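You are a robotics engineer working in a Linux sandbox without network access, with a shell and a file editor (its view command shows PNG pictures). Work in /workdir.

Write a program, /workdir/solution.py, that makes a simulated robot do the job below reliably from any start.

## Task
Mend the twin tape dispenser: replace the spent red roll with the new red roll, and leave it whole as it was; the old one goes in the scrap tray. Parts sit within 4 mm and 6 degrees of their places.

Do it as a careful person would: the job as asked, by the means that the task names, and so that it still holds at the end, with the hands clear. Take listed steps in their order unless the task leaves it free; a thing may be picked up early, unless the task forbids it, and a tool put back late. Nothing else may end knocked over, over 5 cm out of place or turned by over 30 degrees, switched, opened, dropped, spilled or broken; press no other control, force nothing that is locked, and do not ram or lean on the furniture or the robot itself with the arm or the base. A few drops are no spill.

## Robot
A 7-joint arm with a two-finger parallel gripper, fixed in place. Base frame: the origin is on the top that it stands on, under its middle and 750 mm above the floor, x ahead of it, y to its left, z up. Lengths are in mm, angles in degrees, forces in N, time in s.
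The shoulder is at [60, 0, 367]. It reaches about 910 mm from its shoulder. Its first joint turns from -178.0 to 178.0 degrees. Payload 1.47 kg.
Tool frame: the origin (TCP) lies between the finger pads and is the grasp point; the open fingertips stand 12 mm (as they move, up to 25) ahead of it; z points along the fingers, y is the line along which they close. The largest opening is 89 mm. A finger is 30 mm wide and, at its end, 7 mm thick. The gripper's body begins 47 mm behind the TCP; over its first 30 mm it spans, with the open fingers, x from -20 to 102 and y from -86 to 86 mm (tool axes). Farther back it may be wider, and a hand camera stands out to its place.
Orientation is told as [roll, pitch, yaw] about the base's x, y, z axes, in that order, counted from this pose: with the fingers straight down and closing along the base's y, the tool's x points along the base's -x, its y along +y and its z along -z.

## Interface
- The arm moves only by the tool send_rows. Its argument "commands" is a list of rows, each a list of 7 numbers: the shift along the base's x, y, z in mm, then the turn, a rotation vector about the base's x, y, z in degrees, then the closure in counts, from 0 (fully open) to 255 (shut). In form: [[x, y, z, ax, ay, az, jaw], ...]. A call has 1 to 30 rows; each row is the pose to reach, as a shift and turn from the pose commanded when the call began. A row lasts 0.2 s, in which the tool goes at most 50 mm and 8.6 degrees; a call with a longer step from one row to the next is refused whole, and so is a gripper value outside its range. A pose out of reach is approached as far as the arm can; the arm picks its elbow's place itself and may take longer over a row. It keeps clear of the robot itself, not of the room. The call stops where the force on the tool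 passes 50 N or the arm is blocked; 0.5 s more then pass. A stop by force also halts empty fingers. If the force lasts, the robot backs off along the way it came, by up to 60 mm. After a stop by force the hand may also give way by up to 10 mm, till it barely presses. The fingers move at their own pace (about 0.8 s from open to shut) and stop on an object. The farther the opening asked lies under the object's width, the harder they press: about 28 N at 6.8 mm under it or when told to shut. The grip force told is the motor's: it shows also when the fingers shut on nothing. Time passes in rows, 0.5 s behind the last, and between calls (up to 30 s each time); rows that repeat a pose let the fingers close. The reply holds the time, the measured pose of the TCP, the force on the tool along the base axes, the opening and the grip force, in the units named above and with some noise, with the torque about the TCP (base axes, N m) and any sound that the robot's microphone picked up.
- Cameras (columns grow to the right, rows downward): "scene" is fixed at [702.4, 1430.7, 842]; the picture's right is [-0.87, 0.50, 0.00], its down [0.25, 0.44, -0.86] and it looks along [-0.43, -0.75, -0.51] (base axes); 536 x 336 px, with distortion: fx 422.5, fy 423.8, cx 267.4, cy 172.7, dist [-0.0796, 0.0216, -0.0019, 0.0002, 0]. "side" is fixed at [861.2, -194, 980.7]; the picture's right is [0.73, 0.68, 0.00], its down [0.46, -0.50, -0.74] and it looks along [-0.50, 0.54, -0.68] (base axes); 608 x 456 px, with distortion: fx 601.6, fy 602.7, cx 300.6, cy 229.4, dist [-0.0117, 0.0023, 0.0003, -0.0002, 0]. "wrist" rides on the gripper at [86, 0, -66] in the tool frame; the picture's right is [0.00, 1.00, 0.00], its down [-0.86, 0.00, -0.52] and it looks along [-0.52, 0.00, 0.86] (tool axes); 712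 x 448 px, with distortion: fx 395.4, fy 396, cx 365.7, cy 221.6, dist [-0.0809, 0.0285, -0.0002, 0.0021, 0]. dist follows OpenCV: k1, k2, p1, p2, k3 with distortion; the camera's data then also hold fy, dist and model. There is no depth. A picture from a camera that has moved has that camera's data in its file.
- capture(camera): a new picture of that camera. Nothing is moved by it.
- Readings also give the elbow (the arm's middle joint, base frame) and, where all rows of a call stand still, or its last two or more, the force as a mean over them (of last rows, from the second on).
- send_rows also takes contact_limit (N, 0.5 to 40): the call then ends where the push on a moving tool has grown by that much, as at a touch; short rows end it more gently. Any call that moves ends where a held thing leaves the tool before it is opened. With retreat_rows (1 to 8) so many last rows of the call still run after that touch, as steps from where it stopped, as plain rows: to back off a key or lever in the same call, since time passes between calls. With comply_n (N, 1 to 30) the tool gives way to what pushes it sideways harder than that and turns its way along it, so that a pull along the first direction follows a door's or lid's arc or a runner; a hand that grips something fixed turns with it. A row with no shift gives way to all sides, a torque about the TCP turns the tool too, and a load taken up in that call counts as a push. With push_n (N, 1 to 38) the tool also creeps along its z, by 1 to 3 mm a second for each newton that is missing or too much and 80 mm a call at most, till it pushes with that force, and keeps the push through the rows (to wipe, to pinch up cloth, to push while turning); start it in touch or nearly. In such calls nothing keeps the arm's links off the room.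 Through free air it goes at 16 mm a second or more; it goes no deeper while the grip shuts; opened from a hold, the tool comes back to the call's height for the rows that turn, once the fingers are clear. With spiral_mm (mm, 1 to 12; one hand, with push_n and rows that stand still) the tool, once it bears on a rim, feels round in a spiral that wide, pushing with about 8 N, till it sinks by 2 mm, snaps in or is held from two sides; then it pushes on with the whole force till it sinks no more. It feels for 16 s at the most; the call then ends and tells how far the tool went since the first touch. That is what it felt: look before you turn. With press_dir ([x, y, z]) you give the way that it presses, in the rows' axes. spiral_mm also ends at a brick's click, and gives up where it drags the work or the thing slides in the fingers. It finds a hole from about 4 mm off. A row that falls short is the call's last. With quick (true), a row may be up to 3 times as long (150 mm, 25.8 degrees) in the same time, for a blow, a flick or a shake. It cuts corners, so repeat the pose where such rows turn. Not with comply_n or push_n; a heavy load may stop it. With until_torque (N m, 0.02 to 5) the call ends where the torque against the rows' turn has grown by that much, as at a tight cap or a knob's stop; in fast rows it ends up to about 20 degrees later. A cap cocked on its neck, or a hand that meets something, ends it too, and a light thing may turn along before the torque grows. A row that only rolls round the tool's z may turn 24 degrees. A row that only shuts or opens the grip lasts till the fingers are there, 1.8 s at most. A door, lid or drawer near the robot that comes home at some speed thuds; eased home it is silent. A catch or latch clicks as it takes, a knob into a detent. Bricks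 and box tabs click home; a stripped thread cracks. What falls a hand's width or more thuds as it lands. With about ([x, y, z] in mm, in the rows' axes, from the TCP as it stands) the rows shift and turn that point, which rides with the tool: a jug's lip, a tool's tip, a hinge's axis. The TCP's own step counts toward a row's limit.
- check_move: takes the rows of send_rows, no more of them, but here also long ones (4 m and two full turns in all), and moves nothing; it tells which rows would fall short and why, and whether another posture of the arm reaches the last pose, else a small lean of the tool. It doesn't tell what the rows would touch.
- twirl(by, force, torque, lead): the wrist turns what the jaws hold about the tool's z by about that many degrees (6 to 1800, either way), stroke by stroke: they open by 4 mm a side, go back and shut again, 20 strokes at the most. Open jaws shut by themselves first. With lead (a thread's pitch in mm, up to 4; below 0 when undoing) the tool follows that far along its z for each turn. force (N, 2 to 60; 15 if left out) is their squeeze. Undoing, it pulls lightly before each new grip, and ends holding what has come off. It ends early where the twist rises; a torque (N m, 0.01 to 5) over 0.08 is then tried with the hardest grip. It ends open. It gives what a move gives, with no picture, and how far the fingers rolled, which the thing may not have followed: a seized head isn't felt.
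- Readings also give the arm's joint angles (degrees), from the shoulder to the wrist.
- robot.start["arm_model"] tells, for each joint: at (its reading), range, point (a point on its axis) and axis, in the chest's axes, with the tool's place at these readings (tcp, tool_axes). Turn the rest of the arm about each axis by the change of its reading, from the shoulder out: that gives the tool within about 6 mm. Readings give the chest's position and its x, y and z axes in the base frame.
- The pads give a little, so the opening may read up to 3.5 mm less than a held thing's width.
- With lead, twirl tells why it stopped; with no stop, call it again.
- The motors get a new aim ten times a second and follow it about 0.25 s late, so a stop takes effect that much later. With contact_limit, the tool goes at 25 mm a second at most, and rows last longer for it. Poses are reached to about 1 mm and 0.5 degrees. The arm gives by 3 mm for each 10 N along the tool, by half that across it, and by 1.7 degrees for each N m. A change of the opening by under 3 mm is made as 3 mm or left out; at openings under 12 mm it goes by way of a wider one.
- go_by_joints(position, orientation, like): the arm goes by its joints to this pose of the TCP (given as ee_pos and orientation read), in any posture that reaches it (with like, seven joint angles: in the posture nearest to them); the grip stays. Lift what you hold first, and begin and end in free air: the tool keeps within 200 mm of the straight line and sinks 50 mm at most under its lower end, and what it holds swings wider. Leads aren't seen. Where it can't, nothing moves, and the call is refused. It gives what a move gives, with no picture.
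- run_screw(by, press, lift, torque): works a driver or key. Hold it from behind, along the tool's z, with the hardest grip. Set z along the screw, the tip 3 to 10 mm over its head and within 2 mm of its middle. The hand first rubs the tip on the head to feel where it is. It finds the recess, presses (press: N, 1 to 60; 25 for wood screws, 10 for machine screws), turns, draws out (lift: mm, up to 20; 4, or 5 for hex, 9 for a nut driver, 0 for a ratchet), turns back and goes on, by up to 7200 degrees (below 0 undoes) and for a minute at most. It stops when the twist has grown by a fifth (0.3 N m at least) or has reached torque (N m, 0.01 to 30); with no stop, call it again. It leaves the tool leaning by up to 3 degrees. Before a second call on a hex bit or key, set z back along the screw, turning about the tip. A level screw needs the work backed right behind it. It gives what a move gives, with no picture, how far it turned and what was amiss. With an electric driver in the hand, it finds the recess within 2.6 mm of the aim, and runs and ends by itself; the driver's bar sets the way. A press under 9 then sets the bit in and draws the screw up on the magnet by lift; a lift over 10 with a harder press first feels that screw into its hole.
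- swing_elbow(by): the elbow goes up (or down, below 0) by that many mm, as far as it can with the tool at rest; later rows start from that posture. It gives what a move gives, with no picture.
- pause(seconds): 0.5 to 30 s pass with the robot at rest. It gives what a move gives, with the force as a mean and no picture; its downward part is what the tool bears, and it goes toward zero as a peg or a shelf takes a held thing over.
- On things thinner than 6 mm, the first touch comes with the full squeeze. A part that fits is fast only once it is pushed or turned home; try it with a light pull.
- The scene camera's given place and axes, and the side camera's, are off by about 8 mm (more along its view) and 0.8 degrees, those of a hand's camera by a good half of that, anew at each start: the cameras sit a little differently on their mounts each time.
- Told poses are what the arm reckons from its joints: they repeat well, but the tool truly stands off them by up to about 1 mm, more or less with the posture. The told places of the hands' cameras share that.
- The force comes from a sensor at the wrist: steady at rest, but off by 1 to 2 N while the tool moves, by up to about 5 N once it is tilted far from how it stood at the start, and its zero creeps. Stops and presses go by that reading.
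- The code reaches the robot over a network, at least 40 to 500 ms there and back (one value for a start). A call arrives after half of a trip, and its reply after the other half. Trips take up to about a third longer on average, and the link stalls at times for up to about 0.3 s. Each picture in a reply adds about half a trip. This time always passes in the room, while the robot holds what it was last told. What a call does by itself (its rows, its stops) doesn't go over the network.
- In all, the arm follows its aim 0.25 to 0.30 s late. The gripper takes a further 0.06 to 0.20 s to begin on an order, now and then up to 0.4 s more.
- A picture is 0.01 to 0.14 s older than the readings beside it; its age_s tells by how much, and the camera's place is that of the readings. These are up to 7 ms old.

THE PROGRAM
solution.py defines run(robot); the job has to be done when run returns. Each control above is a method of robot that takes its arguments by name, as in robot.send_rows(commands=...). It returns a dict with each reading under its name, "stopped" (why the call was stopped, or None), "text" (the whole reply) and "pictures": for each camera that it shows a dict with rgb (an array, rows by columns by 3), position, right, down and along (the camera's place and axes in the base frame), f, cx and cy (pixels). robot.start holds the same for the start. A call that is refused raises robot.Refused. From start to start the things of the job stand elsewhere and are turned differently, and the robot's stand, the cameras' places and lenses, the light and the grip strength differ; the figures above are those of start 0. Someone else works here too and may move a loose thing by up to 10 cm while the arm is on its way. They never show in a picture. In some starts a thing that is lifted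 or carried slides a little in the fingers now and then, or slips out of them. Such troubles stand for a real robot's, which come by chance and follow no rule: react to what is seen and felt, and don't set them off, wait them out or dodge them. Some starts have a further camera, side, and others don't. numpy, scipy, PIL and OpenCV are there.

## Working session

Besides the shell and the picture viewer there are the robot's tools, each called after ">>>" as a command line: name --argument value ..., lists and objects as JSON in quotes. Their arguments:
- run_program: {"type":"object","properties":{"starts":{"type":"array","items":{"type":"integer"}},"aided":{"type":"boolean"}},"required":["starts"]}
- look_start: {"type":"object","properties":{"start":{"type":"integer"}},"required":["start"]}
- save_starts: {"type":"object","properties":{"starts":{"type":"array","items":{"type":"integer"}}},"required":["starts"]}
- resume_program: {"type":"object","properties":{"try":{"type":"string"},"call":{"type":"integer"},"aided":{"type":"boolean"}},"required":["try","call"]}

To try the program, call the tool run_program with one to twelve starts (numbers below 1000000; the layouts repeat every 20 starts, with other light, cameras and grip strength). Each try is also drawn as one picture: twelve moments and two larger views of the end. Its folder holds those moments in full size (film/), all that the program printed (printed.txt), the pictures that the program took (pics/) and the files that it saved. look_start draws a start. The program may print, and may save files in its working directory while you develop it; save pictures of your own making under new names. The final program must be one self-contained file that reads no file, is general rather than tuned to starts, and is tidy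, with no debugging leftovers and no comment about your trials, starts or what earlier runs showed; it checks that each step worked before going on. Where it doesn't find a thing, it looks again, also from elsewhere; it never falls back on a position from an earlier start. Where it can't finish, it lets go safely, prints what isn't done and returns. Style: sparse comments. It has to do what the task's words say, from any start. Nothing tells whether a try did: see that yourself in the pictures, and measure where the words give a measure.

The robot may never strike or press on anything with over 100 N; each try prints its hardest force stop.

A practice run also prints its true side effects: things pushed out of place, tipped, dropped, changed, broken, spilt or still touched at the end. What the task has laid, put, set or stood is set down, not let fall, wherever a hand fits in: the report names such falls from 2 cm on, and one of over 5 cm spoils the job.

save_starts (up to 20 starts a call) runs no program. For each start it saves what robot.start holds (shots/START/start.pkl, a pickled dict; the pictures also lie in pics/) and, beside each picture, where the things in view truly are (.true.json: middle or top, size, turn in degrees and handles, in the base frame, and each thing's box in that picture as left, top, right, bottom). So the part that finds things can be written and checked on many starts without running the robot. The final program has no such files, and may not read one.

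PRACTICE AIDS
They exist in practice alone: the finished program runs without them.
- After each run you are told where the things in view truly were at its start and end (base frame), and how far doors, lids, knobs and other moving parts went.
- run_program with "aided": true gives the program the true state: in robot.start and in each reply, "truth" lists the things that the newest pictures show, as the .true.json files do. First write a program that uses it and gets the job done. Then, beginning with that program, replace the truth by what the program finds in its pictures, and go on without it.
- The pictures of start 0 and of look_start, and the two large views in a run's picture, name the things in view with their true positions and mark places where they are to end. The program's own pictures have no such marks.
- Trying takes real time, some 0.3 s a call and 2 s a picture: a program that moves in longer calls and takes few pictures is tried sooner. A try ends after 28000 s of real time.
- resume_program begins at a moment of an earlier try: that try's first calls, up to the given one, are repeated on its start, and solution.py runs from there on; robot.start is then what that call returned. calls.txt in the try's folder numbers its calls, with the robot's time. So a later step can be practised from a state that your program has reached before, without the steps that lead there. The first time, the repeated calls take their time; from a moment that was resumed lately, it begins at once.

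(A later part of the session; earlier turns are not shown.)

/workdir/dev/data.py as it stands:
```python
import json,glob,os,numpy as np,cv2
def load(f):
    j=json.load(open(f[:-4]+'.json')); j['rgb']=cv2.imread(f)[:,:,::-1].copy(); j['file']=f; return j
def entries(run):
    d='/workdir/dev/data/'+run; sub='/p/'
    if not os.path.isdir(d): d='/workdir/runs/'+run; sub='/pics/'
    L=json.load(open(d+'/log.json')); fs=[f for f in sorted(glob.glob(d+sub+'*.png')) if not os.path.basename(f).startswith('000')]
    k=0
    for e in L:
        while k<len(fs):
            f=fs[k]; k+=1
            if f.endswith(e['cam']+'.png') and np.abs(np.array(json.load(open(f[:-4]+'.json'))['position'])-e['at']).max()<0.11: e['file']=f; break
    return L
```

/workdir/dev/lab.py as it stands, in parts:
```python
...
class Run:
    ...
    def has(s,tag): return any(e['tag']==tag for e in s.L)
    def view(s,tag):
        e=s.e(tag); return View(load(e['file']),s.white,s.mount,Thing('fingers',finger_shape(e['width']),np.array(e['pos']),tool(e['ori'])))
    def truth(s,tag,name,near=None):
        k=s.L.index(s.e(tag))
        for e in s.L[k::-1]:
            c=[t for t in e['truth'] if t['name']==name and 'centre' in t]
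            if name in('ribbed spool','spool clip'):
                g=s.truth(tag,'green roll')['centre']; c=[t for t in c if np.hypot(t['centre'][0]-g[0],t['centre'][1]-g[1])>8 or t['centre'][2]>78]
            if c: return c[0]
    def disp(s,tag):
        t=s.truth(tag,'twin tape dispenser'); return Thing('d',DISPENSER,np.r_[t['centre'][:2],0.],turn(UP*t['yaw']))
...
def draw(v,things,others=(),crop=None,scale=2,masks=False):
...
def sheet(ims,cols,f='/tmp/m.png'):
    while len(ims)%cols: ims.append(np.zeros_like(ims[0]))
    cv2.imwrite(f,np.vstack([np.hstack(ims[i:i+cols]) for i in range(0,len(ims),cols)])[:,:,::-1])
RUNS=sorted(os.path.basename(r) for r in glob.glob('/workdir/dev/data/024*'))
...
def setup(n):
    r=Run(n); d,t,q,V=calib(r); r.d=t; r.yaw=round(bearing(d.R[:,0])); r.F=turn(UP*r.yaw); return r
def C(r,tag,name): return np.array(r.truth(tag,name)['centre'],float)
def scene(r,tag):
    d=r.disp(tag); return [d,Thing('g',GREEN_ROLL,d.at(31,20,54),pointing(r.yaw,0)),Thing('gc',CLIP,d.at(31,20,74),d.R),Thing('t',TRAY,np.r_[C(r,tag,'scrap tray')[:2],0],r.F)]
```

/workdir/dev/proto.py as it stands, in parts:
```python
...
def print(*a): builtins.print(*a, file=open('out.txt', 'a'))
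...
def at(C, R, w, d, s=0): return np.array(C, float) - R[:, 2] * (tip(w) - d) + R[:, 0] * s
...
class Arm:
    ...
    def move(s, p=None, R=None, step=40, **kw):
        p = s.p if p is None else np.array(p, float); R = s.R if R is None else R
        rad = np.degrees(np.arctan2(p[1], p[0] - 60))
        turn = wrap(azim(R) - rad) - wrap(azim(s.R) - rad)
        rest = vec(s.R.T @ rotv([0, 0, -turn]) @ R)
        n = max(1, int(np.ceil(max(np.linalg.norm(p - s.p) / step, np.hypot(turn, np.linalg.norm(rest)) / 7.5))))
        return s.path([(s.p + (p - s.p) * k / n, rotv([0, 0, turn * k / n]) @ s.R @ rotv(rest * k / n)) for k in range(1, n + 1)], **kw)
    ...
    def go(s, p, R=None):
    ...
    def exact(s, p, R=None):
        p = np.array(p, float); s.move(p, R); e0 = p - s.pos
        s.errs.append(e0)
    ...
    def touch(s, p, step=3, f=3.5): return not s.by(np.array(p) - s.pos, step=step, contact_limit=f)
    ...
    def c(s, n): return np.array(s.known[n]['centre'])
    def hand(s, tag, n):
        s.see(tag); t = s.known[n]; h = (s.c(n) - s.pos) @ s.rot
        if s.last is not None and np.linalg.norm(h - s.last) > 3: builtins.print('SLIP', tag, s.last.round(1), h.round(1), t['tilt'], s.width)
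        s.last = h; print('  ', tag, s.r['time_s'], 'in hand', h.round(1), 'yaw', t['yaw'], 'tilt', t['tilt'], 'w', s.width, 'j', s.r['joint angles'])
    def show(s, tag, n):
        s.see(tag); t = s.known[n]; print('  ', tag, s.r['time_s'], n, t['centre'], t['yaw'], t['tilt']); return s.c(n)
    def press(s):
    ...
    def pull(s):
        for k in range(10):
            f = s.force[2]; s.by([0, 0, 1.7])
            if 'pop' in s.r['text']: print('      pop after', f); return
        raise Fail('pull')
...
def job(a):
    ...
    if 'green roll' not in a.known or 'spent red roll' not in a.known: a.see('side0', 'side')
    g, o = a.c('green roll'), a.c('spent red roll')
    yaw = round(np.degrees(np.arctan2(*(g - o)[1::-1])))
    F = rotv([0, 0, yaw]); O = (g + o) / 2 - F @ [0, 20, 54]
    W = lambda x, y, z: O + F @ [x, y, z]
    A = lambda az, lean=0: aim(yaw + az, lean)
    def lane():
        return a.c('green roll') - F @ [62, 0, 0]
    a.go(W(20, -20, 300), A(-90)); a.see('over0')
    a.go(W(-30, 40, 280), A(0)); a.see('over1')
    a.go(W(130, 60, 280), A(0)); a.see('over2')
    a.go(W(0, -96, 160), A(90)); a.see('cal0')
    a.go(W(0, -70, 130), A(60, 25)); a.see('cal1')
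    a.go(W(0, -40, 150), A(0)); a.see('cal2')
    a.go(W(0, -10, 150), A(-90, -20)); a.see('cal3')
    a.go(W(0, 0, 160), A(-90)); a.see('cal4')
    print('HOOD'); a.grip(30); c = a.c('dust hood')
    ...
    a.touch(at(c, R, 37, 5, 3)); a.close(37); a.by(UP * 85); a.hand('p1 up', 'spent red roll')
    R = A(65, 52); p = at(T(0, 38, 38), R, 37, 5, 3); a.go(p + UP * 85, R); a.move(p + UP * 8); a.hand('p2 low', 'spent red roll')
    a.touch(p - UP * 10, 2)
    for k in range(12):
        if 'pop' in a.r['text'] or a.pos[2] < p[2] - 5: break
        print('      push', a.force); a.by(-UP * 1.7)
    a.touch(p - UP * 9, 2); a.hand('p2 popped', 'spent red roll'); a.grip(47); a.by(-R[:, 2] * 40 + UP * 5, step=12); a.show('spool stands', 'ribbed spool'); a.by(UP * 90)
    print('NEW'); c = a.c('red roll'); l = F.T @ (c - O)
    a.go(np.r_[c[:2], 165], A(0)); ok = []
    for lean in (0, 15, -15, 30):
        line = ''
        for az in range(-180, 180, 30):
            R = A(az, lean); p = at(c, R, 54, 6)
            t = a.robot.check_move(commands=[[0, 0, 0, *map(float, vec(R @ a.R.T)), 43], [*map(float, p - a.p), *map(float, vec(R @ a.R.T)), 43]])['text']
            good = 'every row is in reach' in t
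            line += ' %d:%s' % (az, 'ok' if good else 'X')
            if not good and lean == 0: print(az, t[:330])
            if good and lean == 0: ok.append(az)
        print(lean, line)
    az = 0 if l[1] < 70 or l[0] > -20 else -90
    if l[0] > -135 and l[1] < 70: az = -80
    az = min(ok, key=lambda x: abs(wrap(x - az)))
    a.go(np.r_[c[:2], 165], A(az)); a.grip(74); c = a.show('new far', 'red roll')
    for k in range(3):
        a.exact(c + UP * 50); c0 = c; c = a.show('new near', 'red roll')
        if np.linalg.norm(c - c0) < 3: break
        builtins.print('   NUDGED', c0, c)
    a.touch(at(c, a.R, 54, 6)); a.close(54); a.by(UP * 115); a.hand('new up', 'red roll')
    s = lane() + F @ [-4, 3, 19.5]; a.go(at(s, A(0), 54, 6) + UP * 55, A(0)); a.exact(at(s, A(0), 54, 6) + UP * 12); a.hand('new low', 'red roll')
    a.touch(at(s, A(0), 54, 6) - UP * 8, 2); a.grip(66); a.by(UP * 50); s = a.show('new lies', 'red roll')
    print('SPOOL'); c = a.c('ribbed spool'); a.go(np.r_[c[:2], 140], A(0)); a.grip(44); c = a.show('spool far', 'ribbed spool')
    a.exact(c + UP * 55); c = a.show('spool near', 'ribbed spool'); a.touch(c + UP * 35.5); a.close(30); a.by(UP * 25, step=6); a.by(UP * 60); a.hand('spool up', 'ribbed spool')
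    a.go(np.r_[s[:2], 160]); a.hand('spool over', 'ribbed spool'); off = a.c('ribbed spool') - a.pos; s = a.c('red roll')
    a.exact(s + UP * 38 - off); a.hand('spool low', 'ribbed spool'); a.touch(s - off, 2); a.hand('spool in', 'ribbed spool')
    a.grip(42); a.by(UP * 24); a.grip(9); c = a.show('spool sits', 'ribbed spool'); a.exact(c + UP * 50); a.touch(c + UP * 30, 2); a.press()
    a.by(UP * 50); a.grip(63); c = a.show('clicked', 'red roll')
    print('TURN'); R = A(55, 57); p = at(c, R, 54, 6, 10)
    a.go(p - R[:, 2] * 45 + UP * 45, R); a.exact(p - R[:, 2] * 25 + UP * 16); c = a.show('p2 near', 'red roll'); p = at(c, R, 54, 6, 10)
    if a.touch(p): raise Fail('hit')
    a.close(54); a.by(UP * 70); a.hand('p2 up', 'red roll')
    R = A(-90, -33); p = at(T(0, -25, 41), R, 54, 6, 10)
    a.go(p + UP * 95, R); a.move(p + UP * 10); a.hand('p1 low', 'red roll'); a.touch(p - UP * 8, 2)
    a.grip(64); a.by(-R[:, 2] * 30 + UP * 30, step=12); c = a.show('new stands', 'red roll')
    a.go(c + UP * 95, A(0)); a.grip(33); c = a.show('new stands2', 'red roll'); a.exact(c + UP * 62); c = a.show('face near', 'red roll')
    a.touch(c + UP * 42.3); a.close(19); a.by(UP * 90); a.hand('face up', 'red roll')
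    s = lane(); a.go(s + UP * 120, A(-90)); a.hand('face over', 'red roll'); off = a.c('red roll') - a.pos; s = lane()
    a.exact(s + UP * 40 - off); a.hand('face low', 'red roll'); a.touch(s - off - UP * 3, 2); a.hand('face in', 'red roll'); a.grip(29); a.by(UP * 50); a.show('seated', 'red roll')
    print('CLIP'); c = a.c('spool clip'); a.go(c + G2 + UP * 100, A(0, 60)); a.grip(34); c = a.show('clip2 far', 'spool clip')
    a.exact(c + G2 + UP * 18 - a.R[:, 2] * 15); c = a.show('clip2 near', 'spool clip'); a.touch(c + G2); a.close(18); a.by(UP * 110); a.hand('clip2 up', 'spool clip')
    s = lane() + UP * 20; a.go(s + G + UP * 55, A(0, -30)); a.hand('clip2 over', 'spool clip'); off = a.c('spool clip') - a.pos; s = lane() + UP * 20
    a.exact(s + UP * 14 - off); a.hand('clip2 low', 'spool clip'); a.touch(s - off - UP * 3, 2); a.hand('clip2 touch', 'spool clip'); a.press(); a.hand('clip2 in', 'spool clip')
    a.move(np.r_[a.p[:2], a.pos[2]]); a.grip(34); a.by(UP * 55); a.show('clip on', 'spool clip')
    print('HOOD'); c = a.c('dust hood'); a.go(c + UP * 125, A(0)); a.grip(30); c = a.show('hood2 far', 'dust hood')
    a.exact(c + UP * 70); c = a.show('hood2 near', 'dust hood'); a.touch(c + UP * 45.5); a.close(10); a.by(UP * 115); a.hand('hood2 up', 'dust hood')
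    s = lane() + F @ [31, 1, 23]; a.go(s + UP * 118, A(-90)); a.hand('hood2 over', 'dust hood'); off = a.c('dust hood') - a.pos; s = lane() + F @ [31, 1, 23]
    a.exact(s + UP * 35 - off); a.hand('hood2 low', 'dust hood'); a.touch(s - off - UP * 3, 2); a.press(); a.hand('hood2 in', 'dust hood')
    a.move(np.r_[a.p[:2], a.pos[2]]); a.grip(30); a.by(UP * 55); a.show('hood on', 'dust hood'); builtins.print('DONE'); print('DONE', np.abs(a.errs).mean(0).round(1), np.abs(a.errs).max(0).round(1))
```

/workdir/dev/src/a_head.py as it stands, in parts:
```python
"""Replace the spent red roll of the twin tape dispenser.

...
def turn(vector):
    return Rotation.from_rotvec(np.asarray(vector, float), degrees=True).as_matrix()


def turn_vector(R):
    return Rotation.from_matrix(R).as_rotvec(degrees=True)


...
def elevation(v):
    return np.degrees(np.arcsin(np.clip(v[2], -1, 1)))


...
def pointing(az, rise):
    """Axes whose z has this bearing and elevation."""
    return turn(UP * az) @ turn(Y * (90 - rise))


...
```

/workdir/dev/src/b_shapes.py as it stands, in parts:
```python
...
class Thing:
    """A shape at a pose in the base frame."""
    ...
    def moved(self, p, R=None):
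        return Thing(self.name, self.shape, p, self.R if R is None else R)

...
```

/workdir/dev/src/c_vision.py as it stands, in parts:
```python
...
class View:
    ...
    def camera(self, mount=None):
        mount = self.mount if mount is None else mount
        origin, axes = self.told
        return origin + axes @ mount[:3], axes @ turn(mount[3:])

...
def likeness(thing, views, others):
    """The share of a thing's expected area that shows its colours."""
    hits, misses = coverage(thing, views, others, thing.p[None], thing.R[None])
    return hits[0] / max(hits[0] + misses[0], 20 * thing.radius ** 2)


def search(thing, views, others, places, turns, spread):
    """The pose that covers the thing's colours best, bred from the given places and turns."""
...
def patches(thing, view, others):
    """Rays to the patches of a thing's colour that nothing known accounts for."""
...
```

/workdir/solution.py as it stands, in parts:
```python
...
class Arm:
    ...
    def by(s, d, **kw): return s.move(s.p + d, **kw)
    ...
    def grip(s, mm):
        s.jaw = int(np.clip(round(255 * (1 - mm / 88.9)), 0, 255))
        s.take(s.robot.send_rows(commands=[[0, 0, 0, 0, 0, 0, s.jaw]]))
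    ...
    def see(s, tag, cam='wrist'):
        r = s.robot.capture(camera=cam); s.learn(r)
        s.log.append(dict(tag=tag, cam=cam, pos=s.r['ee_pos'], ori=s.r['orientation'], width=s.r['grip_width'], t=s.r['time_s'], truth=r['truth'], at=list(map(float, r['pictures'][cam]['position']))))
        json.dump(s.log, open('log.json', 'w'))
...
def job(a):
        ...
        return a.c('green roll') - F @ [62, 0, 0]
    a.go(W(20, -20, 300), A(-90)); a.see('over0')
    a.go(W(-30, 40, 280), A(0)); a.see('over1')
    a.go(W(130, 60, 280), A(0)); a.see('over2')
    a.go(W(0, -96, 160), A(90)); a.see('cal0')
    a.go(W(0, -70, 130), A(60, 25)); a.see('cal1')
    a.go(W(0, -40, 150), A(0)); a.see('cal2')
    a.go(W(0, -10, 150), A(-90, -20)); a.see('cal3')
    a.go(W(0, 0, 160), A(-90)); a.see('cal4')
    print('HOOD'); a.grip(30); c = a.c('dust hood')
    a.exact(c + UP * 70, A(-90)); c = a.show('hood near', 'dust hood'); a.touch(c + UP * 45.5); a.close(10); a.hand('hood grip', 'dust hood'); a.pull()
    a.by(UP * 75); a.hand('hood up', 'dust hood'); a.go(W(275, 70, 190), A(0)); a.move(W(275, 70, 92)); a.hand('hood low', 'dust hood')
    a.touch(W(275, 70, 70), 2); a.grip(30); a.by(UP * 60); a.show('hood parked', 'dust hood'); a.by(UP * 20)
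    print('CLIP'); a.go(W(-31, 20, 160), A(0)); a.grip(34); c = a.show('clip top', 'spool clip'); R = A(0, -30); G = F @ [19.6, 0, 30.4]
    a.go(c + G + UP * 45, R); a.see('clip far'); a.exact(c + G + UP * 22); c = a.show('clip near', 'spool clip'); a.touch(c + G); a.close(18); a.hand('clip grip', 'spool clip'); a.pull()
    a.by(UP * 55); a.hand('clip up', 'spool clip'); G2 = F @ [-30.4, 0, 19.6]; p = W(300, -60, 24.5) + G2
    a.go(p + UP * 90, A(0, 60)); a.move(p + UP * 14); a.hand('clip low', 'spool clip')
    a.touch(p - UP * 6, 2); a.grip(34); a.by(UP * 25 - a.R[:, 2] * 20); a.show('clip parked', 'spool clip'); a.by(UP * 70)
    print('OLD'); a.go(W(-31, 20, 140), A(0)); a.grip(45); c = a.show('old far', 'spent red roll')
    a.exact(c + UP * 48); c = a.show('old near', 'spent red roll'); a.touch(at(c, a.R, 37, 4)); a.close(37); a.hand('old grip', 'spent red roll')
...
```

```bash
cd /workdir/dev && cat > /tmp/t.py <<'E'
exec(open('/workdir/dev/lab.py').read())
import time
rng=np.random.default_rng(1)
AX=np.array([pointing(az,rise) for rise in(90,68,45,22,0) for az in np.arange(0,360,360/max(1,round(16*np.cos(np.radians(rise)))))])
print(len(AX))
for n in RUNS:
    r=Run(n); d=r.disp('over0'); v=r.view('over0')
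    for k in range(2):
        t0=time.time(); g=d.moved(d.p+np.r_[rng.uniform(-40,40,2),0],turn(UP*rng.uniform(-15,15))@d.R)
        places=g.p+np.insert(np.mgrid[-45:46:15,-45:46:15].reshape(2,-1).T,2,0,axis=1)
        t=search(g,[v],[],places,turn(np.outer([-16,-8,0,8,16],UP))@g.R,[8,8,0,0,0,5]); t1=time.time()-t0
        u,q=fit(t,[v],[],[10,10,.3,.1,.1,8],16)
        print(n,'disp',(t.p-d.p)@d.R,turn_vector(t.R@d.R.T)[2].round(1),'->',(u.p-d.p)@d.R,turn_vector(u.R@d.R.T)[2].round(1),round(q,2),likeness(u,[v],[]).round(2),round(t1,1))
    r=setup(n); V=[r.view(t) for t in('over0','over1')]; o=scene(r,'over0'); o+=[Thing('c',CLIP,o[0].at(-31,20,74),r.F),Thing('c',SPENT_ROLL,o[0].at(-31,20,54),pointing(r.yaw,0))]
    t,q=fit(o[3],[r.view('over0'),r.view('over2')],o[:3],[5,5,.3,.1,.1,5],12); print('   tray',(t.p-o[3].p)@r.F,q,likeness(t,V[:1],o[:3]))
    roll=Thing('r',NEW_ROLL); tr=r.truth('over0','red roll')
    for ray in patches(roll,V[0],o):
        t0=time.time(); org=V[0].camera()[0]; places=org+np.outer((np.arange(10,90,10)-org[2])/ray[2],ray)
        t=search(roll,V,o,places,AX,[4,4,4,10,10,10]); u,q=fit(t,V,o,[4,4,4,8,8,8],4)
        print('   roll',(t.p-tr['centre'])@r.F,(u.p-tr['centre'])@r.F,'tilt',round(90-abs(elevation(u.axis))),tr['tilt'],round(q,2),likeness(u,V,o).round(2),round(time.time()-t0,1))
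E
python3 /tmp/t.py
```

```text
49
024_start0 disp [-0.6  7.4  0. ] -0.7 -> [-1.2  7.2  0. ] -0.1 0.96 0.58 0.2
024_start0 disp [0.7 7.  0. ] 0.2 -> [-1.2  7.2  0. ] -0.1 0.96 0.58 0.2
   tray [ 0.3  0.4 -0.2] 0.8729096989966555 0.9821428571428571
   roll [ 0.3  0.4 -2.1] [ 0.3  0.5 -1.4] tilt 1 0 0.97 0.9 0.3
   roll [623.5 318.  -12.3] [621.  318.  -15.7] tilt 84 0 0.27 0.47 0.2
   roll [378.5 315.8   6.1] [377.5 316.    5.9] tilt 87 0 0.32 0.43 0.2
024_start103 disp [-3.9 -0.   0. ] -1.3 -> [-5.1  0.5  0. ] -0.2 1.0 0.55 0.2
024_start103 disp [-4.  -0.6  0. ] -1.7 -> [-5.1  0.5  0. ] -0.2 1.0 0.55 0.2
   tray [ 0.  -1.7 -0.1] 0.5886287625418061 0.9722921914357683
   roll [-2.4 -0.4 -3.2] [-1.  -0.8 -2.2] tilt 1 0 0.95 0.9 0.3
   roll [485.3  46.4  64.2] [484.6  48.3  65.3] tilt 86 0 0.07 0.28 0.2
   roll [261.5 151.  -12.4] [260.8 148.8 -15.2] tilt 87 0 0.27 0.4 0.3
   roll [605.4 153.9  -2.4] [607.1 153.8  -0.3] tilt 90 0 0.51 0.9 0.2
   roll [506.5 164.5 -10.9] [504.5 163.3 -14.4] tilt 69 0 0.21 0.47 0.2
   roll [549.  110.   50.4] [550.3 109.2  51.4] tilt 87 0 0.67 0.88 0.2
   roll [283.  403.4   3.7] [284.6 403.7   4.6] tilt 65 0 0.49 0.23 0.2
024_start108 disp [ 2.4 -5.6  0. ] -3.8 -> [-1.2 -3.4 -0. ] 0.3 0.98 0.48 0.2
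024_start108 disp [ -0.9 -64.6   0. ] -1.3 -> [ -0.9 -64.6   0. ] -1.3 0.0 0.5 0.2
   tray [-1.1 -3.2 -0.2] 0.8461538461538461 0.9578163771712158
   roll [-0.8  0.3 -2.7] [-0.3 -0.3 -1.6] tilt 16 16 0.91 0.93 0.3
   roll [555.4 139.   13.8] [555.3 139.4  14.1] tilt 49 16 0.22 0.63 0.2
   roll [374.8 355.9   1. ] [374.5 355.8   0.6] tilt 37 16 0.47 0.53 0.2
024_start113 disp [ 3.2 -2.3  0. ] 0.3 -> [ 2. -1.  0.] 0.4 0.99 0.6 0.2
024_start113 disp [ 5.1 -4.   0. ] -0.4 -> [ 2. -1.  0.] 0.4 0.99 0.6 0.2
   tray [ 0.6 -0.1 -0.2] 0.862876254180602 0.9778325123152709
   roll [-1.7  0.  -4. ] [-0.7 -0.3 -2.4] tilt 14 14 0.93 0.95 0.3
   roll [582.3 193.8  18.7] [583.3 193.7  19.7] tilt 82 14 0.35 0.48 0.2
   roll [624.2 238.2   3.2] [624.5 239.    4.5] tilt 88 14 0.29 0.67 0.2
   roll [409.4 232.   -3.9] [408.2 232.2  -4.1] tilt 41 14 0.5 0.49 0.2
   roll [275.8 257.    1.5] [274.3 254.8  -1.4] tilt 88 14 0.36 0.42 0.2
   roll [562.2 166.3  65.7] [562.6 165.6  65.4] tilt 50 14 0.31 0.55 0.2
024_start115 disp [-2.7  0.9  0. ] 0.2 -> [-3.3  5.4 -0. ] 0.5 0.86 0.53 0.2
024_start115 disp [-2.4  0.2  0. ] 0.3 -> [-3.3  5.4 -0. ] 0.5 0.86 0.53 0.2
   tray [ 0.1 -0.8 -0.1] 0.9801136363636364 0.9818181818181818
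   roll [-16.5 -71.2 -23.9] [-16.5 -71.2 -23.9] tilt 70 19 0.0 0.0 0.2
   roll [ 0.1  1.  -2.8] [ 0.1  0.2 -1.6] tilt 18 19 0.97 0.93 0.3
   roll [458.2 197.6   0.6] [461.3 192.7  -1.6] tilt 50 19 0.22 0.57 0.2
024_start16 disp [3. 2. 0.] -1.8 -> [ 1.   4.5 -0. ] 0.2 1.0 0.52 0.2
024_start16 disp [1.2 2.8 0. ] 0.3 -> [ 1.   4.5 -0. ] 0.3 1.0 0.52 0.2
   tray [ 0.6 -0.8 -0.3] 0.9498327759197325 0.9822784810126582
   roll [-0.8  0.1 -2.8] [-0.1 -0.1 -1.9] tilt 1 0 0.91 0.89 0.3
   roll [ 62.6 -12.3  -6.2] [ 62.6 -12.3  -6.2] tilt 83 0 0.0 0.0 0.2
   roll [557.7 172.4   5.1] [560.2 169.9   5.9] tilt 77 0 0.34 0.46 0.2
   roll [576.8 197.7  -3.5] [576.4 196.1  -5.6] tilt 77 0 0.35 0.62 0.2
   roll [543.6 158.2  51.7] [543.  157.4  50.3] tilt 71 0 0.43 0.54 0.2
   roll [506.1 234.7  -2.7] [508.7 229.5  -4.9] tilt 54 0 0.4 0.62 0.2
   roll [248.3 267.  -10.6] [248.4 266.6 -11.3] tilt 88 0 0.32 0.44 0.3
```

```bash
cd /workdir/dev && cat > /tmp/t.py <<'E'
exec(open('/workdir/dev/lab.py').read())
rng=np.random.default_rng(1); ims=[]
for n in RUNS:
    r=setup(n); y=r.yaw
    for tag,name,shape,R,dz in [('hood low','dust hood',HANDLE,r.F@turn(UP*90),27.3),('hood2 up','dust hood',HANDLE,r.F@turn(UP*90),27.3),('hood2 over','dust hood',HANDLE,r.F,27.3),('hood2 low','dust hood',HANDLE,r.F,27.3),
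        ('clip low','spool clip',CLIP,r.F@turn(Y*-90),0),('clip2 over','spool clip',CLIP,r.F,0),('clip2 low','spool clip',CLIP,r.F,0),
        ('old low','spent red roll',SPENT_ROLL+SPOOL,pointing(y-90,0),0),('p2 low','spent red roll',SPENT_ROLL+SPOOL,np.eye(3),0),
        ('spool up','ribbed spool',SPOOL,np.eye(3),0),('spool over','ribbed spool',SPOOL,np.eye(3),0),('p1 low','red roll',NEW_ROLL+SPOOL,pointing(y-90,0),0),('face over','red roll',NEW_ROLL+SPOOL,pointing(y+180,0),0),('face low','red roll',NEW_ROLL+SPOOL,pointing(y+180,0),0)]:
        if not r.has(tag): continue
        v=r.view(tag); H=v.fingers[0].R; c=C(r,tag,name)+UP*dz; o=scene(r,tag)
        if tag=='spool over': o.append(Thing('n',NEW_ROLL,C(r,tag,'red roll')))
        out=[]
        for k in range(2):
            g=Thing('x',shape,c+H@[rng.uniform(-4,4),0,rng.uniform(-8,3)]*k,R)
            t,q=fit(g,[v],o,[4,.7,6,1,3,1],30,H); out.append('%s %s q%.2f l%.2f'%((t.p-c)@H,turn_vector(t.R@R.T)@H,q,likeness(t,[v],o)))
        print(n[9:],tag,*out,sep=' | ')
        if n.endswith('103'): ims.append(draw(v,[t],o,crop=(t.p,(300,300)),scale=1.4))
sheet(ims,5)
E
python3 /tmp/t.py | sort -t'|' -k2,2 -s
```

```text
0 | clip low | [0.6 0.1 0.6] [0.  0.3 0.2] q0.63 l0.80 | [ 1.2  0.1 -0.2] [0.  0.6 0.2] q0.63 l0.80
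103 | clip low | [ 1.7  0.3 -0.4] [ 0.1 -0.1  0.2] q0.64 l0.80 | [ 1.6  0.3 -0.2] [0.1 0.2 0.2] q0.64 l0.81
108 | clip low | [ 0.2  0.4 -0.8] [0.2 0.5 0.5] q0.76 l0.81 | [ 0.9  0.4 -1.9] [0.1 0.4 0.5] q0.74 l0.79
113 | clip low | [ 1.2  0.1 -0.1] [0.1 0.  0.1] q1.00 l0.83 | [ 1.4  0.1 -0.4] [0.1 0.2 0.1] q1.00 l0.83
115 | clip low | [ 0.7 -0.6 -0.6] [-0.2 -0.3 -0.5] q1.00 l0.84 | [ 0.9 -0.6 -0.9] [-0.2 -0.2 -0.5] q1.00 l0.83
16 | clip low | [ 1.7 -0.1 -0.1] [-0.  -0.1 -0.1] q0.72 l0.80 | [ 2.3 -0.1 -1.2] [-0.  -0.5 -0.1] q0.72 l0.79
103 | clip2 low | [ 0.2  0.5 -0.3] [ 0.1  0.1 -0. ] q0.88 l0.91 | [ 1.7  0.4 -1.8] [ 0.1  0.5 -0.1] q0.72 l0.93
108 | clip2 low | [-0.3  0.2 -0.3] [ 0.1 -0.1  0.1] q0.68 l0.90 | [-0.9  0.2  0.2] [0.1 0.  0.1] q0.68 l0.90
115 | clip2 low | [ 0.2 -0.1 -0. ] [-0.  0. -0.] q0.56 l0.92 | [ 2.2 -0.1 -1.9] [-0.   0.2 -0. ] q0.56 l0.91
103 | clip2 over | [-0.2  0.7 -0. ] [0.2 0.5 0.2] q0.98 l0.93 | [ 0.2  0.6 -0.6] [0.2 0.8 0.2] q0.98 l0.87
108 | clip2 over | [ 0.4 -0.1  0.1] [-0.   0.2  0. ] q1.00 l0.92 | [ 0.4 -0.1  0.1] [-0.   0.2  0. ] q1.00 l0.92
115 | clip2 over | [ 0.5 -0.   0.1] [-0.  -0.2 -0. ] q1.00 l0.94 | [ 0.2 -0.   0.5] [-0.  -0.4 -0. ] q1.00 l0.92
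103 | face low | [0.1 0.2 0.4] [-0.5  0.   0.1] q0.98 l0.95 | [0.  0.2 0.4] [-0.5  0.   0.1] q0.99 l0.94
108 | face low | [ 0.8 -0.1 -0.3] [-0.8 -0.  -0.1] q0.95 l0.96 | [ 0.8 -0.1 -0.3] [-0.8 -0.  -0.1] q0.97 l0.96
115 | face low | [-0.  -0.3  0.3] [-0.7 -0.  -0.3] q0.98 l0.96 | [-0.  -0.3  0.3] [-0.7 -0.  -0.3] q0.98 l0.96
103 | face over | [-0.  -0.2 -0.1] [-0.4 -0.  -0.3] q1.00 l0.95 | [-0.1 -0.2 -0.1] [-0.4 -0.  -0.3] q1.00 l0.95
108 | face over | [ 0.7  0.1 -0.5] [-0.6 -0.  -0.1] q0.94 l0.95 | [ 0.8  0.1 -0.7] [-0.6 -0.  -0. ] q0.93 l0.95
115 | face over | [ 0.3 -0.3 -0.4] [-0.6 -0.  -0.4] q0.96 l0.95 | [ 0.2 -0.3 -0.3] [-0.6 -0.  -0.4] q0.97 l0.96
0 | hood low | [-0.3 -0.   0.8] [ 0.   0.2 -0. ] q0.36 l0.70 | [-1.2  0.   1.7] [-0.  -0.6  0. ] q0.36 l0.71
103 | hood low | [-0.7 -0.   0.8] [ 0.   0.3 -0. ] q0.32 l0.70 | [-0.7 -0.   0.8] [ 0.   0.3 -0. ] q0.32 l0.70
108 | hood low | [-0.7  0.   0.5] [ 0.   0.3 -0. ] q0.32 l0.64 | [ 2.1 -0.  -3.3] [ 0.   0.2 -0. ] q0.20 l0.63
113 | hood low | [-1.   0.   1.4] [ 0.   0.5 -0. ] q0.36 l0.62 | [-1.2 -0.   1.5] [ 0.   0.3 -0. ] q0.36 l0.62
115 | hood low | [-0.8  0.   1.2] [ 0.   0.4 -0. ] q0.36 l0.71 | [-1.2  0.   1.6] [ 0.  0. -0.] q0.36 l0.71
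16 | hood low | [-0.3 -0.   0.7] [-0.   0.2  0. ] q0.36 l0.65 | [ 0.4 -0.   0. ] [-0.   0.8  0. ] q0.36 l0.65
103 | hood2 low | [-0.4 -0.   0.5] [-0.   0.2  0. ] q0.36 l0.62 | [ 0.3 -0.  -0.3] [0.  0.9 0. ] q0.36 l0.62
108 | hood2 low | [0.1 0.  0.4] [ 0.  0. -0.] q0.16 l0.68 | [ 3.9  0.  -2.5] [ 0.   0.2 -0. ] q0.16 l0.66
115 | hood2 low | [ 0.4 -0.   1.1] [ 0.  0. -0.] q0.16 l0.72 | [-1.6 -0.   2.7] [ 0.   0.1 -0. ] q0.16 l0.74
103 | hood2 over | [-0.7 -0.   0.8] [ 0.   0.3 -0. ] q0.36 l0.63 | [ 0. -0.  0.] [ 0.   0.8 -0. ] q0.36 l0.62
108 | hood2 over | [-0.1  0.   0.5] [-0.   0.1  0. ] q0.32 l0.67 | [ 1.9  0.  -2.1] [ 0.   0.5 -0. ] q0.28 l0.67
115 | hood2 over | [-1.   0.   0.3] [ 0.   0.3 -0. ] q0.28 l0.71 | [-1.8  0.   1.3] [ 0.  -0.1 -0. ] q0.28 l0.70
103 | hood2 up | [-1.  0. -0.] [ 0.   0.3 -0. ] q0.24 l0.70 | [-1.5  0.   0.6] [ 0.   0.1 -0. ] q0.24 l0.70
108 | hood2 up | [-1.   0.   0.4] [ 0.   0.3 -0. ] q0.28 l0.67 | [-0.5  0.  -0.1] [ 0.   0.6 -0. ] q0.28 l0.65
115 | hood2 up | [-0.5  0.   0.7] [-0.   0.2  0. ] q0.24 l0.71 | [ 3.1 -0.  -4.2] [-0.   0.1  0. ] q0.20 l0.68
0 | old low | [-0.  -0.2  0.3] [0.  0.2 0.1] q0.87 l0.94 | [ 0.  -0.2  0.3] [0.  0.2 0. ] q0.87 l0.94
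103 | old low | [-0.7 -0.1 -0.3] [-0.  0. -0.] q0.88 l0.95 | [-0.7 -0.1 -0.3] [-0.  0. -0.] q0.88 l0.95
108 | old low | [-1.5 -0.8 -0.7] [0.  0.1 0.1] q0.84 l0.95 | [-1.4 -0.8 -0.8] [0.  0.1 0.1] q0.84 l0.95
113 | old low | [-0.8  0.1 -0.4] [0. 0. 0.] q0.88 l0.95 | [-0.8  0.1 -0.4] [-0. -0.  0.] q0.88 l0.95
115 | old low | [-0.6  0.1  0.3] [-0.   0.2 -0.2] q0.85 l0.94 | [-0.6  0.1  0.2] [-0.   0.2 -0.2] q0.85 l0.94
16 | old low | [ 0.4  0.5 -0.2] [ 0. -0. -0.] q0.89 l0.95 | [ 0.3  0.5 -0.1] [-0.  0. -0.] q0.90 l0.95
103 | p1 low | [-0.3  0.7 -0.5] [0.1 0.2 0.1] q0.68 l0.94 | [-0.3  0.7 -0.6] [0.1 0.1 0.1] q0.67 l0.94
108 | p1 low | [-0.1 -0.4 -0.5] [-0.  -0.1 -0.1] q0.76 l0.96 | [-0.1 -0.4 -0.5] [-0.  -0.2 -0.1] q0.76 l0.96
115 | p1 low | [-1.  -0.1  0.4] [-0.1  0.1 -0.1] q0.76 l0.96 | [-1.  -0.1  0.3] [-0.1  0.  -0.1] q0.76 l0.96
0 | p2 low | [0.2 0.6 0.2] [0.1 1.2 0.1] q0.77 l0.98 | [0.1 0.6 0.2] [0.1 1.2 0.1] q0.77 l0.98
103 | p2 low | [ 0.1 -0.4 -0.2] [-0.1  1.1 -0.1] q0.82 l0.99 | [ 0.1 -0.4 -0.3] [-0.1  1.2 -0.1] q0.83 l0.99
108 | p2 low | [-0.6  0.2 -0.7] [0.1 1.1 0.1] q0.80 l0.98 | [-0.5  0.2 -0.8] [0.1 0.8 0.1] q0.80 l0.98
113 | p2 low | [ 0.4  0.8 -0.1] [0.1 1.3 0.1] q0.79 l0.99 | [ 0.3  0.8 -0.2] [0.1 1.  0.1] q0.80 l0.99
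115 | p2 low | [-0.2  0.7 -0.1] [0.1 1.  0.1] q0.70 l0.98 | [ 0.   0.7 -0.3] [0.1 0.6 0.2] q0.68 l0.98
16 | p2 low | [ 0.4 -0.   0. ] [0.  1.2 0. ] q0.82 l0.98 | [ 0.4 -0.   0. ] [0.  1.2 0. ] q0.81 l0.98
103 | spool over | [-2.2  0.4  1.7] [-0.2  0.4  0. ] q0.91 l0.97 | [-1.8  0.4  1.4] [-0.2  0.4  0. ] q0.91 l0.97
108 | spool over | [-2.8  0.5  0.8] [-0.3  0.   0. ] q0.84 l0.99 | [-2.2  0.5  0.3] [-0.3  0.   0. ] q0.89 l0.99
115 | spool over | [-2.1  0.3  2.4] [-0.  -0.6 -0. ] q0.64 l0.97 | [ 1.6  0.3 -0.9] [ 0.1 -0.4  0. ] q0.55 l0.97
103 | spool up | [-3.1  0.3  1.4] [-0.2  0.2  0. ] q0.65 l0.91 | [-3.   0.3  1.3] [-0.2  0.3  0. ] q0.65 l0.91
108 | spool up | [-2.3  0.   1.3] [-0.1 -0.2  0. ] q0.47 l0.89 | [-2.2  0.   1.1] [-0.1 -0.3  0. ] q0.46 l0.89
115 | spool up | [-2. -0.  2.] [-0.  -0.8  0. ] q0.57 l0.89 | [-2.7 -0.1  2.6] [-0.1 -0.2 -0. ] q0.54 l0.89
```

```bash
cd /workdir
python3 - <<'E'
s=open('dev/proto.py').read()
a=s.index("    a.go(np.r_[c[:2], 165], A(0)); ok = []"); b=s.index("    a.go(np.r_[c[:2], 165], A(az))")
s=s[:a]+"    az = 0\n"+s[b:]
s=s.replace("    a.go(W(20, -20, 300), A(-90))","""    def probe(name, p0, down, offs, press=False):
        for dx, dy in offs:
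            p = p0 + F @ [dx, dy, 0]; a.move(p); hit = a.touch(p - UP * down, 2); z = a.pos[2] - p0[2]; f = F.T @ a.force; res = ''
            if press:
                try: a.press(); res = 'snap at %.1f' % (a.pos[2] - p0[2]); a.hand('t', name); res += ' %s' % (F.T @ (a.c(name) - lane())); a.move(np.r_[a.p[:2], a.pos[2]]); a.pull()
                except Fail as e: res += ' FAIL %s %.1f %s' % (e, a.pos[2] - p0[2], a.force)
            builtins.print(name, dx, dy, hit, round(z, 1), f.round(1), res); a.move(np.r_[a.p[:2], p0[2]], step=8)
        a.move(p0)
    a.go(W(20, -20, 300), A(-90))""")
s=s.replace("a.hand('spool low', 'ribbed spool');","a.hand('spool low', 'ribbed spool'); probe('ribbed spool', a.p.copy(), 38, [(0,0),(1.5,0),(-1.5,0),(0,2.5),(-3.5,0)]); s = a.show('x', 'red roll'); a.exact(s + UP * 38 - off);")
s=s.replace("a.hand('face low', 'red roll');","a.hand('face low', 'red roll'); probe('red roll', a.p.copy(), 43, [(0,0),(0,1),(0,-1),(0,2),(0,-2),(0,3),(1.5,0),(-1.5,0)]);")
s=s.replace("a.hand('clip2 low', 'spool clip');","a.hand('clip2 low', 'spool clip'); probe('spool clip', a.p.copy(), 17, [(0,0),(0,1),(0,-1),(0,2),(0,-2),(1.5,0),(-1.5,0),(3,0),(-3,0)]); probe('spool clip', a.p.copy(), 17, [(0,0),(1.5,0),(-1.5,0)], True);")
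s=s.replace("a.hand('hood2 low', 'dust hood');","a.hand('hood2 low', 'dust hood'); probe('dust hood', a.p.copy(), 38, [(0,0),(1.5,0),(-1.5,0),(0,2),(0,-2),(0,3.5),(0,-3.5),(3,0)]); probe('dust hood', a.p.copy(), 38, [(0,0),(-1.5,0),(0,2),(0,-2)], True);")
open('solution.py','w').write(s)
E
```

```text
(no output)
```

>>> run_program --starts '[106]' --aided true

```text
start 106: the program ran to its end; ended at 458 s after 333 calls; force stops 0; side effects: red roll is still touched; red lane clip is still touched; picture: runs/025_start106/film.png
truly, at the start (base frame, mm): ribbed spool middle [441.0, -30.0, 54.0], turned -26.0 degrees; ribbed spool middle [379.0, -30.0, 54.0], turned -23.0 degrees; green roll middle [441.0, -30.0, 54.0], turned -26.0 degrees; spool clip middle [441.0, -30.0, 74.0], turned 0.0 degrees; red roll middle [295.0, -97.0, 20.0], turned 78.0 degrees; spool clip middle [379.0, -30.0, 74.0], turned 0.0 degrees; dust hood middle [410.0, -29.0, 77.0], turned 0.0 degrees; spent red roll middle [379.0, -30.0, 54.0], turned -23.0 degrees; scrap tray top [572.0, -40.0, 14.0], turned 0.0 degrees; twin tape dispenser middle [410.0, -50.0, 37.0], turned 0.0 degrees; tape work board middle [430.0, -30.0, 5.0], turned 0.0 degrees; scrap tray middle [572.0, -40.0, 24.0], turned 0.0 degrees
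truly, at the end (base frame, mm): ribbed spool middle [440.0, -29.0, 54.0], turned -89.0 degrees; ribbed spool middle [376.0, -30.0, 53.0], turned -91.0 degrees; green roll middle [440.0, -29.0, 54.0], turned -89.0 degrees; spool clip middle [440.0, -29.0, 74.0], turned 0.0 degrees; red roll middle [376.0, -30.0, 53.0], turned -90.0 degrees; spool clip middle [379.0, -30.0, 78.0], turned 0.0 degrees; dust hood middle [686.0, 22.0, 35.0], turned 90.0 degrees; spent red roll middle [573.0, 0.0, 24.0], turned 57.0 degrees; scrap tray top [573.0, -40.0, 14.0], turned 0.0 degrees; twin tape dispenser middle [409.0, -49.0, 37.0], turned 0.0 degrees; tape work board middle [431.0, -30.0, 5.0], turned 0.0 degrees; scrap tray middle [573.0, -40.0, 24.0], turned 0.0 degrees; tape dispenser middle [224.0, 134.0, 22.0], turned 1.0 degrees; tape spool middle [224.0, 148.0, 33.0], turned 28.0 degrees; nearly used-up tape roll middle [221.0, 148.0, 33.0], turned 16.0 degrees; full tape roll middle [393.0, 217.0, 6.0], turned 0.0 degrees
truly, parts that move: top pedestal drawer slides from 0 (shut) to 405 (open) mm: 0 at the start, 0 to 0 on the way, 0 at the end; cable hatch flap turns from 0 (shut) to 100 (open) degrees: 37 at the start, 37 to 37 on the way, 37 at the end
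ribbed spool 0 0 True -31.6 [-0.3 -0.3 -0.1] 
ribbed spool 1.5 0 True -32.4 [-0.2 -0.1  0. ] 
ribbed spool -1.5 0 True -33.0 [-0.2 -0.3 -0.1] 
ribbed spool 0 2.5 True -36.7 [-0.1 -0.4  1.3] 
ribbed spool -3.5 0 True -20.1 [-0.1 -0.3 -0.1] 
red roll 0 0 True -39.3 [-0.3 -0.1  0.5] 
red roll 0 1 True -39.3 [-0.3 -1.1  0.5] 
red roll 0 -1 True -39.6 [-0.3  0.4  0.7] 
red roll 0 2 True -32.1 [ 0.1 -2.2  0.4] 
red roll 0 -2 True -32.0 [-0.7  2.3  0.9] 
red roll 0 3 True -30.9 [-0.6 -2.3  0.3] 
red roll 1.5 0 True -39.5 [-0.6 -0.1  0.4] 
red roll -1.5 0 True -39.5 [ 0.7 -0.3  0.1] 
spool clip 0 0 True -12.5 [-0.3 -0.3  0.8] 
spool clip 0 1 True -12.7 [-0.5 -0.8  0.7] 
spool clip 0 -1 True -10.8 [-0.6  1.7 -0.4] 
spool clip 0 2 True -11.0 [-0.1 -2.2 -0.5] 
spool clip 0 -2 True -11.0 [-0.5  2.4 -0.3] 
spool clip 1.5 0 True -8.7 [-0.4 -0.4 -0.4] 
spool clip -1.5 0 True -12.6 [ 1.8  0.2 -0.2] 
spool clip 3 0 True -7.2 [-0.3 -0.4 -0.1] 
spool clip -3 0 True -7.1 [-0.2 -0.2  0.2] 
spool clip 0 0 True -12.7 [-0.2 -0.2  0. ] snap at -14.0 [ 0.  0. 20.]
spool clip 1.5 0 True -7.2 [-0.3 -0.3  0.1]  FAIL press -16.9 [-4.   0.1 31.7]
spool clip -1.5 0 True -6.3 [-0.2 -0.2  0.6]  FAIL press -19.0 [-4.7  0.4 28.2]
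SLIP clip2 touch [-1.3 -0.8 35.8] [-7.  -1.  28.3] 1 18.0
FAILED press clip2 touch
```

```bash
cd /workdir && python3 - <<'E'
s=open('solution.py').read()
a=s.index("    a.go(W(20, -20, 300), A(-90))"); b=s.index("    print('HOOD'); a.grip(30)")
s=s[:a]+"    a.go(W(0, 0, 160), A(-90)); a.see('cal4')\n"+s[b:]
a=s.index("    a.by(UP * 75); a.hand('hood up'")
s=s[:a]+"""    a.by(UP * 30); a.hand('hood up', 'dust hood'); p = a.p.copy(); builtins.print(a.c('dust hood'))
    probe('dust hood', p, 38, [(0,0),(1.5,0),(-1.5,0),(3,0),(-3,0),(0,2),(0,-2),(0,4),(0,-4),(0,0)]); probe('dust hood', p, 38, [(0,0),(-1,0),(1,0),(-2,0),(2,0),(0,2),(0,-2),(0,0)], True)
"""
open('solution.py','w').write(s)
E
```

```text
(no output)
```

>>> run_program --starts '[114]' --aided true

```text
start 114: the program ran to its end; ended at 313 s after 190 calls; force stops 0; side effects: twin hood is still touched; picture: runs/026_start114/film.png
truly, at the start (base frame, mm): ribbed spool middle [230.0, 441.0, 54.0], turned 63.0 degrees; ribbed spool middle [230.0, 379.0, 54.0], turned 66.0 degrees; green roll middle [230.0, 441.0, 54.0], turned 63.0 degrees; spool clip middle [230.0, 441.0, 74.0], turned 90.0 degrees; red roll middle [264.0, 238.0, 20.0], turned -2.0 degrees; spool clip middle [230.0, 379.0, 74.0], turned 90.0 degrees; dust hood middle [229.0, 410.0, 77.0], turned 90.0 degrees; spent red roll middle [230.0, 379.0, 54.0], turned 66.0 degrees; scrap tray top [240.0, 572.0, 14.0], turned 90.0 degrees; twin tape dispenser middle [250.0, 410.0, 37.0], turned 90.0 degrees; tape work board middle [230.0, 430.0, 5.0], turned 90.0 degrees
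truly, at the end (base frame, mm): ribbed spool middle [230.0, 441.0, 88.0], turned -179.0 degrees; ribbed spool middle [230.0, 379.0, 89.0], turned -178.0 degrees; green roll middle [230.0, 441.0, 88.0], turned -179.0 degrees; spool clip middle [230.0, 441.0, 108.0], turned 90.0 degrees; red roll middle [267.0, 241.0, 20.0], turned -2.0 degrees; spool clip middle [230.0, 379.0, 109.0], turned 90.0 degrees; dust hood middle [229.0, 410.0, 112.0], turned 90.0 degrees; spent red roll middle [230.0, 379.0, 89.0], turned -178.0 degrees; scrap tray top [242.0, 575.0, 14.0], turned 90.0 degrees; twin tape dispenser middle [249.0, 410.0, 71.0], turned 90.0 degrees; tape work board middle [233.0, 433.0, 5.0], turned 90.0 degrees; scrap tray middle [242.0, 575.0, 24.0], turned 90.0 degrees; tape dispenser middle [66.0, 224.0, 22.0], turned 91.0 degrees; tape spool middle [52.0, 224.0, 33.0], turned 118.0 degrees; nearly used-up tape roll middle [52.0, 221.0, 33.0], turned 106.0 degrees; full tape roll middle [-17.0, 393.0, 6.0], turned 90.0 degrees
[229. 410. 113.]
dust hood 0 0 True -33.9 [-0.4 -0.1  0.4] 
dust hood 1.5 0 True -13.9 [-0.2  0.2 -0.2] 
dust hood -1.5 0 True -33.8 [ 0.1 -0.2  1. ] 
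dust hood 3 0 True -14.1 [-0.2 -0.2  0.1] 
dust hood -3 0 True -13.2 [-0.7 -0.2 -0.3] 
dust hood 0 2 True -30.5 [0.1 0.  0.7] 
dust hood 0 -2 True -30.4 [-0.4  0.1  1. ] 
dust hood 0 4 True -30.4 [-0.   0.1  0.5] 
dust hood 0 -4 True -14.3 [-0.6 -0.1 -0.4] 
dust hood 0 0 True -33.6 [-0.9  0.2  0.9] 
dust hood 0 0 True -33.9 [-1.2 -0.   0.9] snap at -35.4 [31.  1. 23.] FAIL pull -19.0 [  0.   -0.4 -13.4]
dust hood -1 0 True -35.0 [  0.3  -0.3 -12.6]  FAIL press -35.3 [-2.  -6.2 28.9]
dust hood 1 0 True -34.3 [ -0.2   0.1 -12.4]  FAIL press -35.4 [-3.  -6.7 27.3]
dust hood -2 0 True -33.9 [ -0.2  -0.2 -12.9]  FAIL press -35.2 [-2.8 -5.4 24.9]
dust hood 2 0 True -33.9 [ -0.3   0.4 -11.8]  FAIL press -35.4 [-2.5 -5.2 25.5]
dust hood 0 2 True -33.8 [ -0.7  -0.  -12.3]  FAIL press -35.3 [-3.  -5.6 25. ]
dust hood 0 -2 True -33.8 [  0.7   0.1 -12.3]  FAIL press -35.2 [-2.9 -6.3 27.4]
dust hood 0 0 True -33.7 [ -0.3  -0.  -12.9]  FAIL press -35.1 [-3.  -6.7 24.5]
```

```bash
cd /workdir && for r in runs/02[3456]_*; do echo -n "$(basename $r): "; grep -h 'pop after' $r/out.txt | awk '{printf "%s ", $3}'; echo; done; grep -n -B3 -A12 'snap' runs/026_start114/out.txt | cut -c1-150 | head -40; sed -n 1,12p runs/026_start114/out.txt | cut -c1-150
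```

```text
023_start101: -8.3 -3.4 
023_start103: -7.1 -0.5 
023_start104: -7.1 0.0 
023_start106: -8.8 -3.4 
023_start108: -4.9 0.3 
023_start112: -6.9 -2.0 
023_start113: -7.2 -3.0 
023_start114: -9.7 -1.9 
023_start115: -5.2 -1.5 
023_start16: -5.9 -3.6 
024_start0: -8.2 -2.8 
024_start103: -7.1 0.1 
024_start108: -8.2 -3.8 
024_start113: -8.6 -5.6 
024_start115: -10.4 -6.0 
024_start16: -7.9 0.1 
025_start106: -8.7 -3.1 -10.6 
026_start114: -8.1 
14-      press [228.6 410.7 123.6] [-0.5 -4.6 14.7]
15-      press [228.9 410.8 123.5] [-2.3 -5.3 18.7]
16-      press [228.8 410.8 123.5] [-1.7 -5.1 20.1]
17:       93.0 ['heard: snap'] [-2.3 -6.  22.5]
18-      press [228.8 410.1 122.5] [-2.3 -6.  22.5]
19-   t 93.0 in hand [ 0.2  0.3 45.5] yaw 90.0 tilt 0 w 10.0 j [63.4, 16.7, 4.0, 134.7, -2.1, 28.3, 69.1]
20-      press [228.1 409.2 122.8] [-2.  -1.5 -9.2]
21-      press [227.8 409.2 122.5] [-3.3 -1.8 -5.4]
22-      press [227.8 409.3 122.5] [-3.4 -2.9 -3. ]
23-      press [227.8 409.3 122.5] [-2.  -4.3  0.8]
24-      press [227.9 409.3 122.5] [-3.5 -4.3  2.9]
25-      press [227.9 409.4 122.5] [-3.3 -4.8  6.4]
26-      press [227.9 409.4 122.5] [-3.  -5.3 10. ]
27-      press [227.9 409.5 122.5] [-3.4 -6.1 12.4]
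28-      press [228.  409.5 122.5] [-3.1 -6.7 15.9]
29-      press [228.  409.5 122.5] [-2.4 -6.1 17.1]
      go [ 53.  -4.  -1. 134.  -0.  50. -38.] [ 47.  -4.   4. 134.   0.  50. -38.]
      go [ 65.  13.   0. 132.  -0.  35.  65.] [ 66.  13.  -1. 132.   0.  35.  65.]
HOOD
   hood near 9.2 dust hood [229.0, 410.0, 77.0] 90.0 0
      closed 10.0 28.2 [-0.1 -2.4  0.8]
   hood grip 13.0 in hand [ 0.4 -0.2 45.6] yaw 90.0 tilt 0 w 10.0 j [67.1, 16.7, 0.5, 134.4, -0.2, 28.9, 67.8]
       15.6 ['heard: pop'] [ 0.  -0.1 -0.4]
      pop after -8.1
   hood up 16.4 in hand [ 0.6 -0.1 45.2] yaw 90.0 tilt 0 w 10.0 j [66.9, 11.5, 0.7, 134.1, -0.1, 34.5, 67.7]
      press [228.6 410.5 123.8] [-0.1 -1.8  2.7]
      press [228.7 410.6 123.7] [-0.9 -3.7  7.6]
      press [228.7 410.7 123.7] [-1.2 -4.7  9.7]
```

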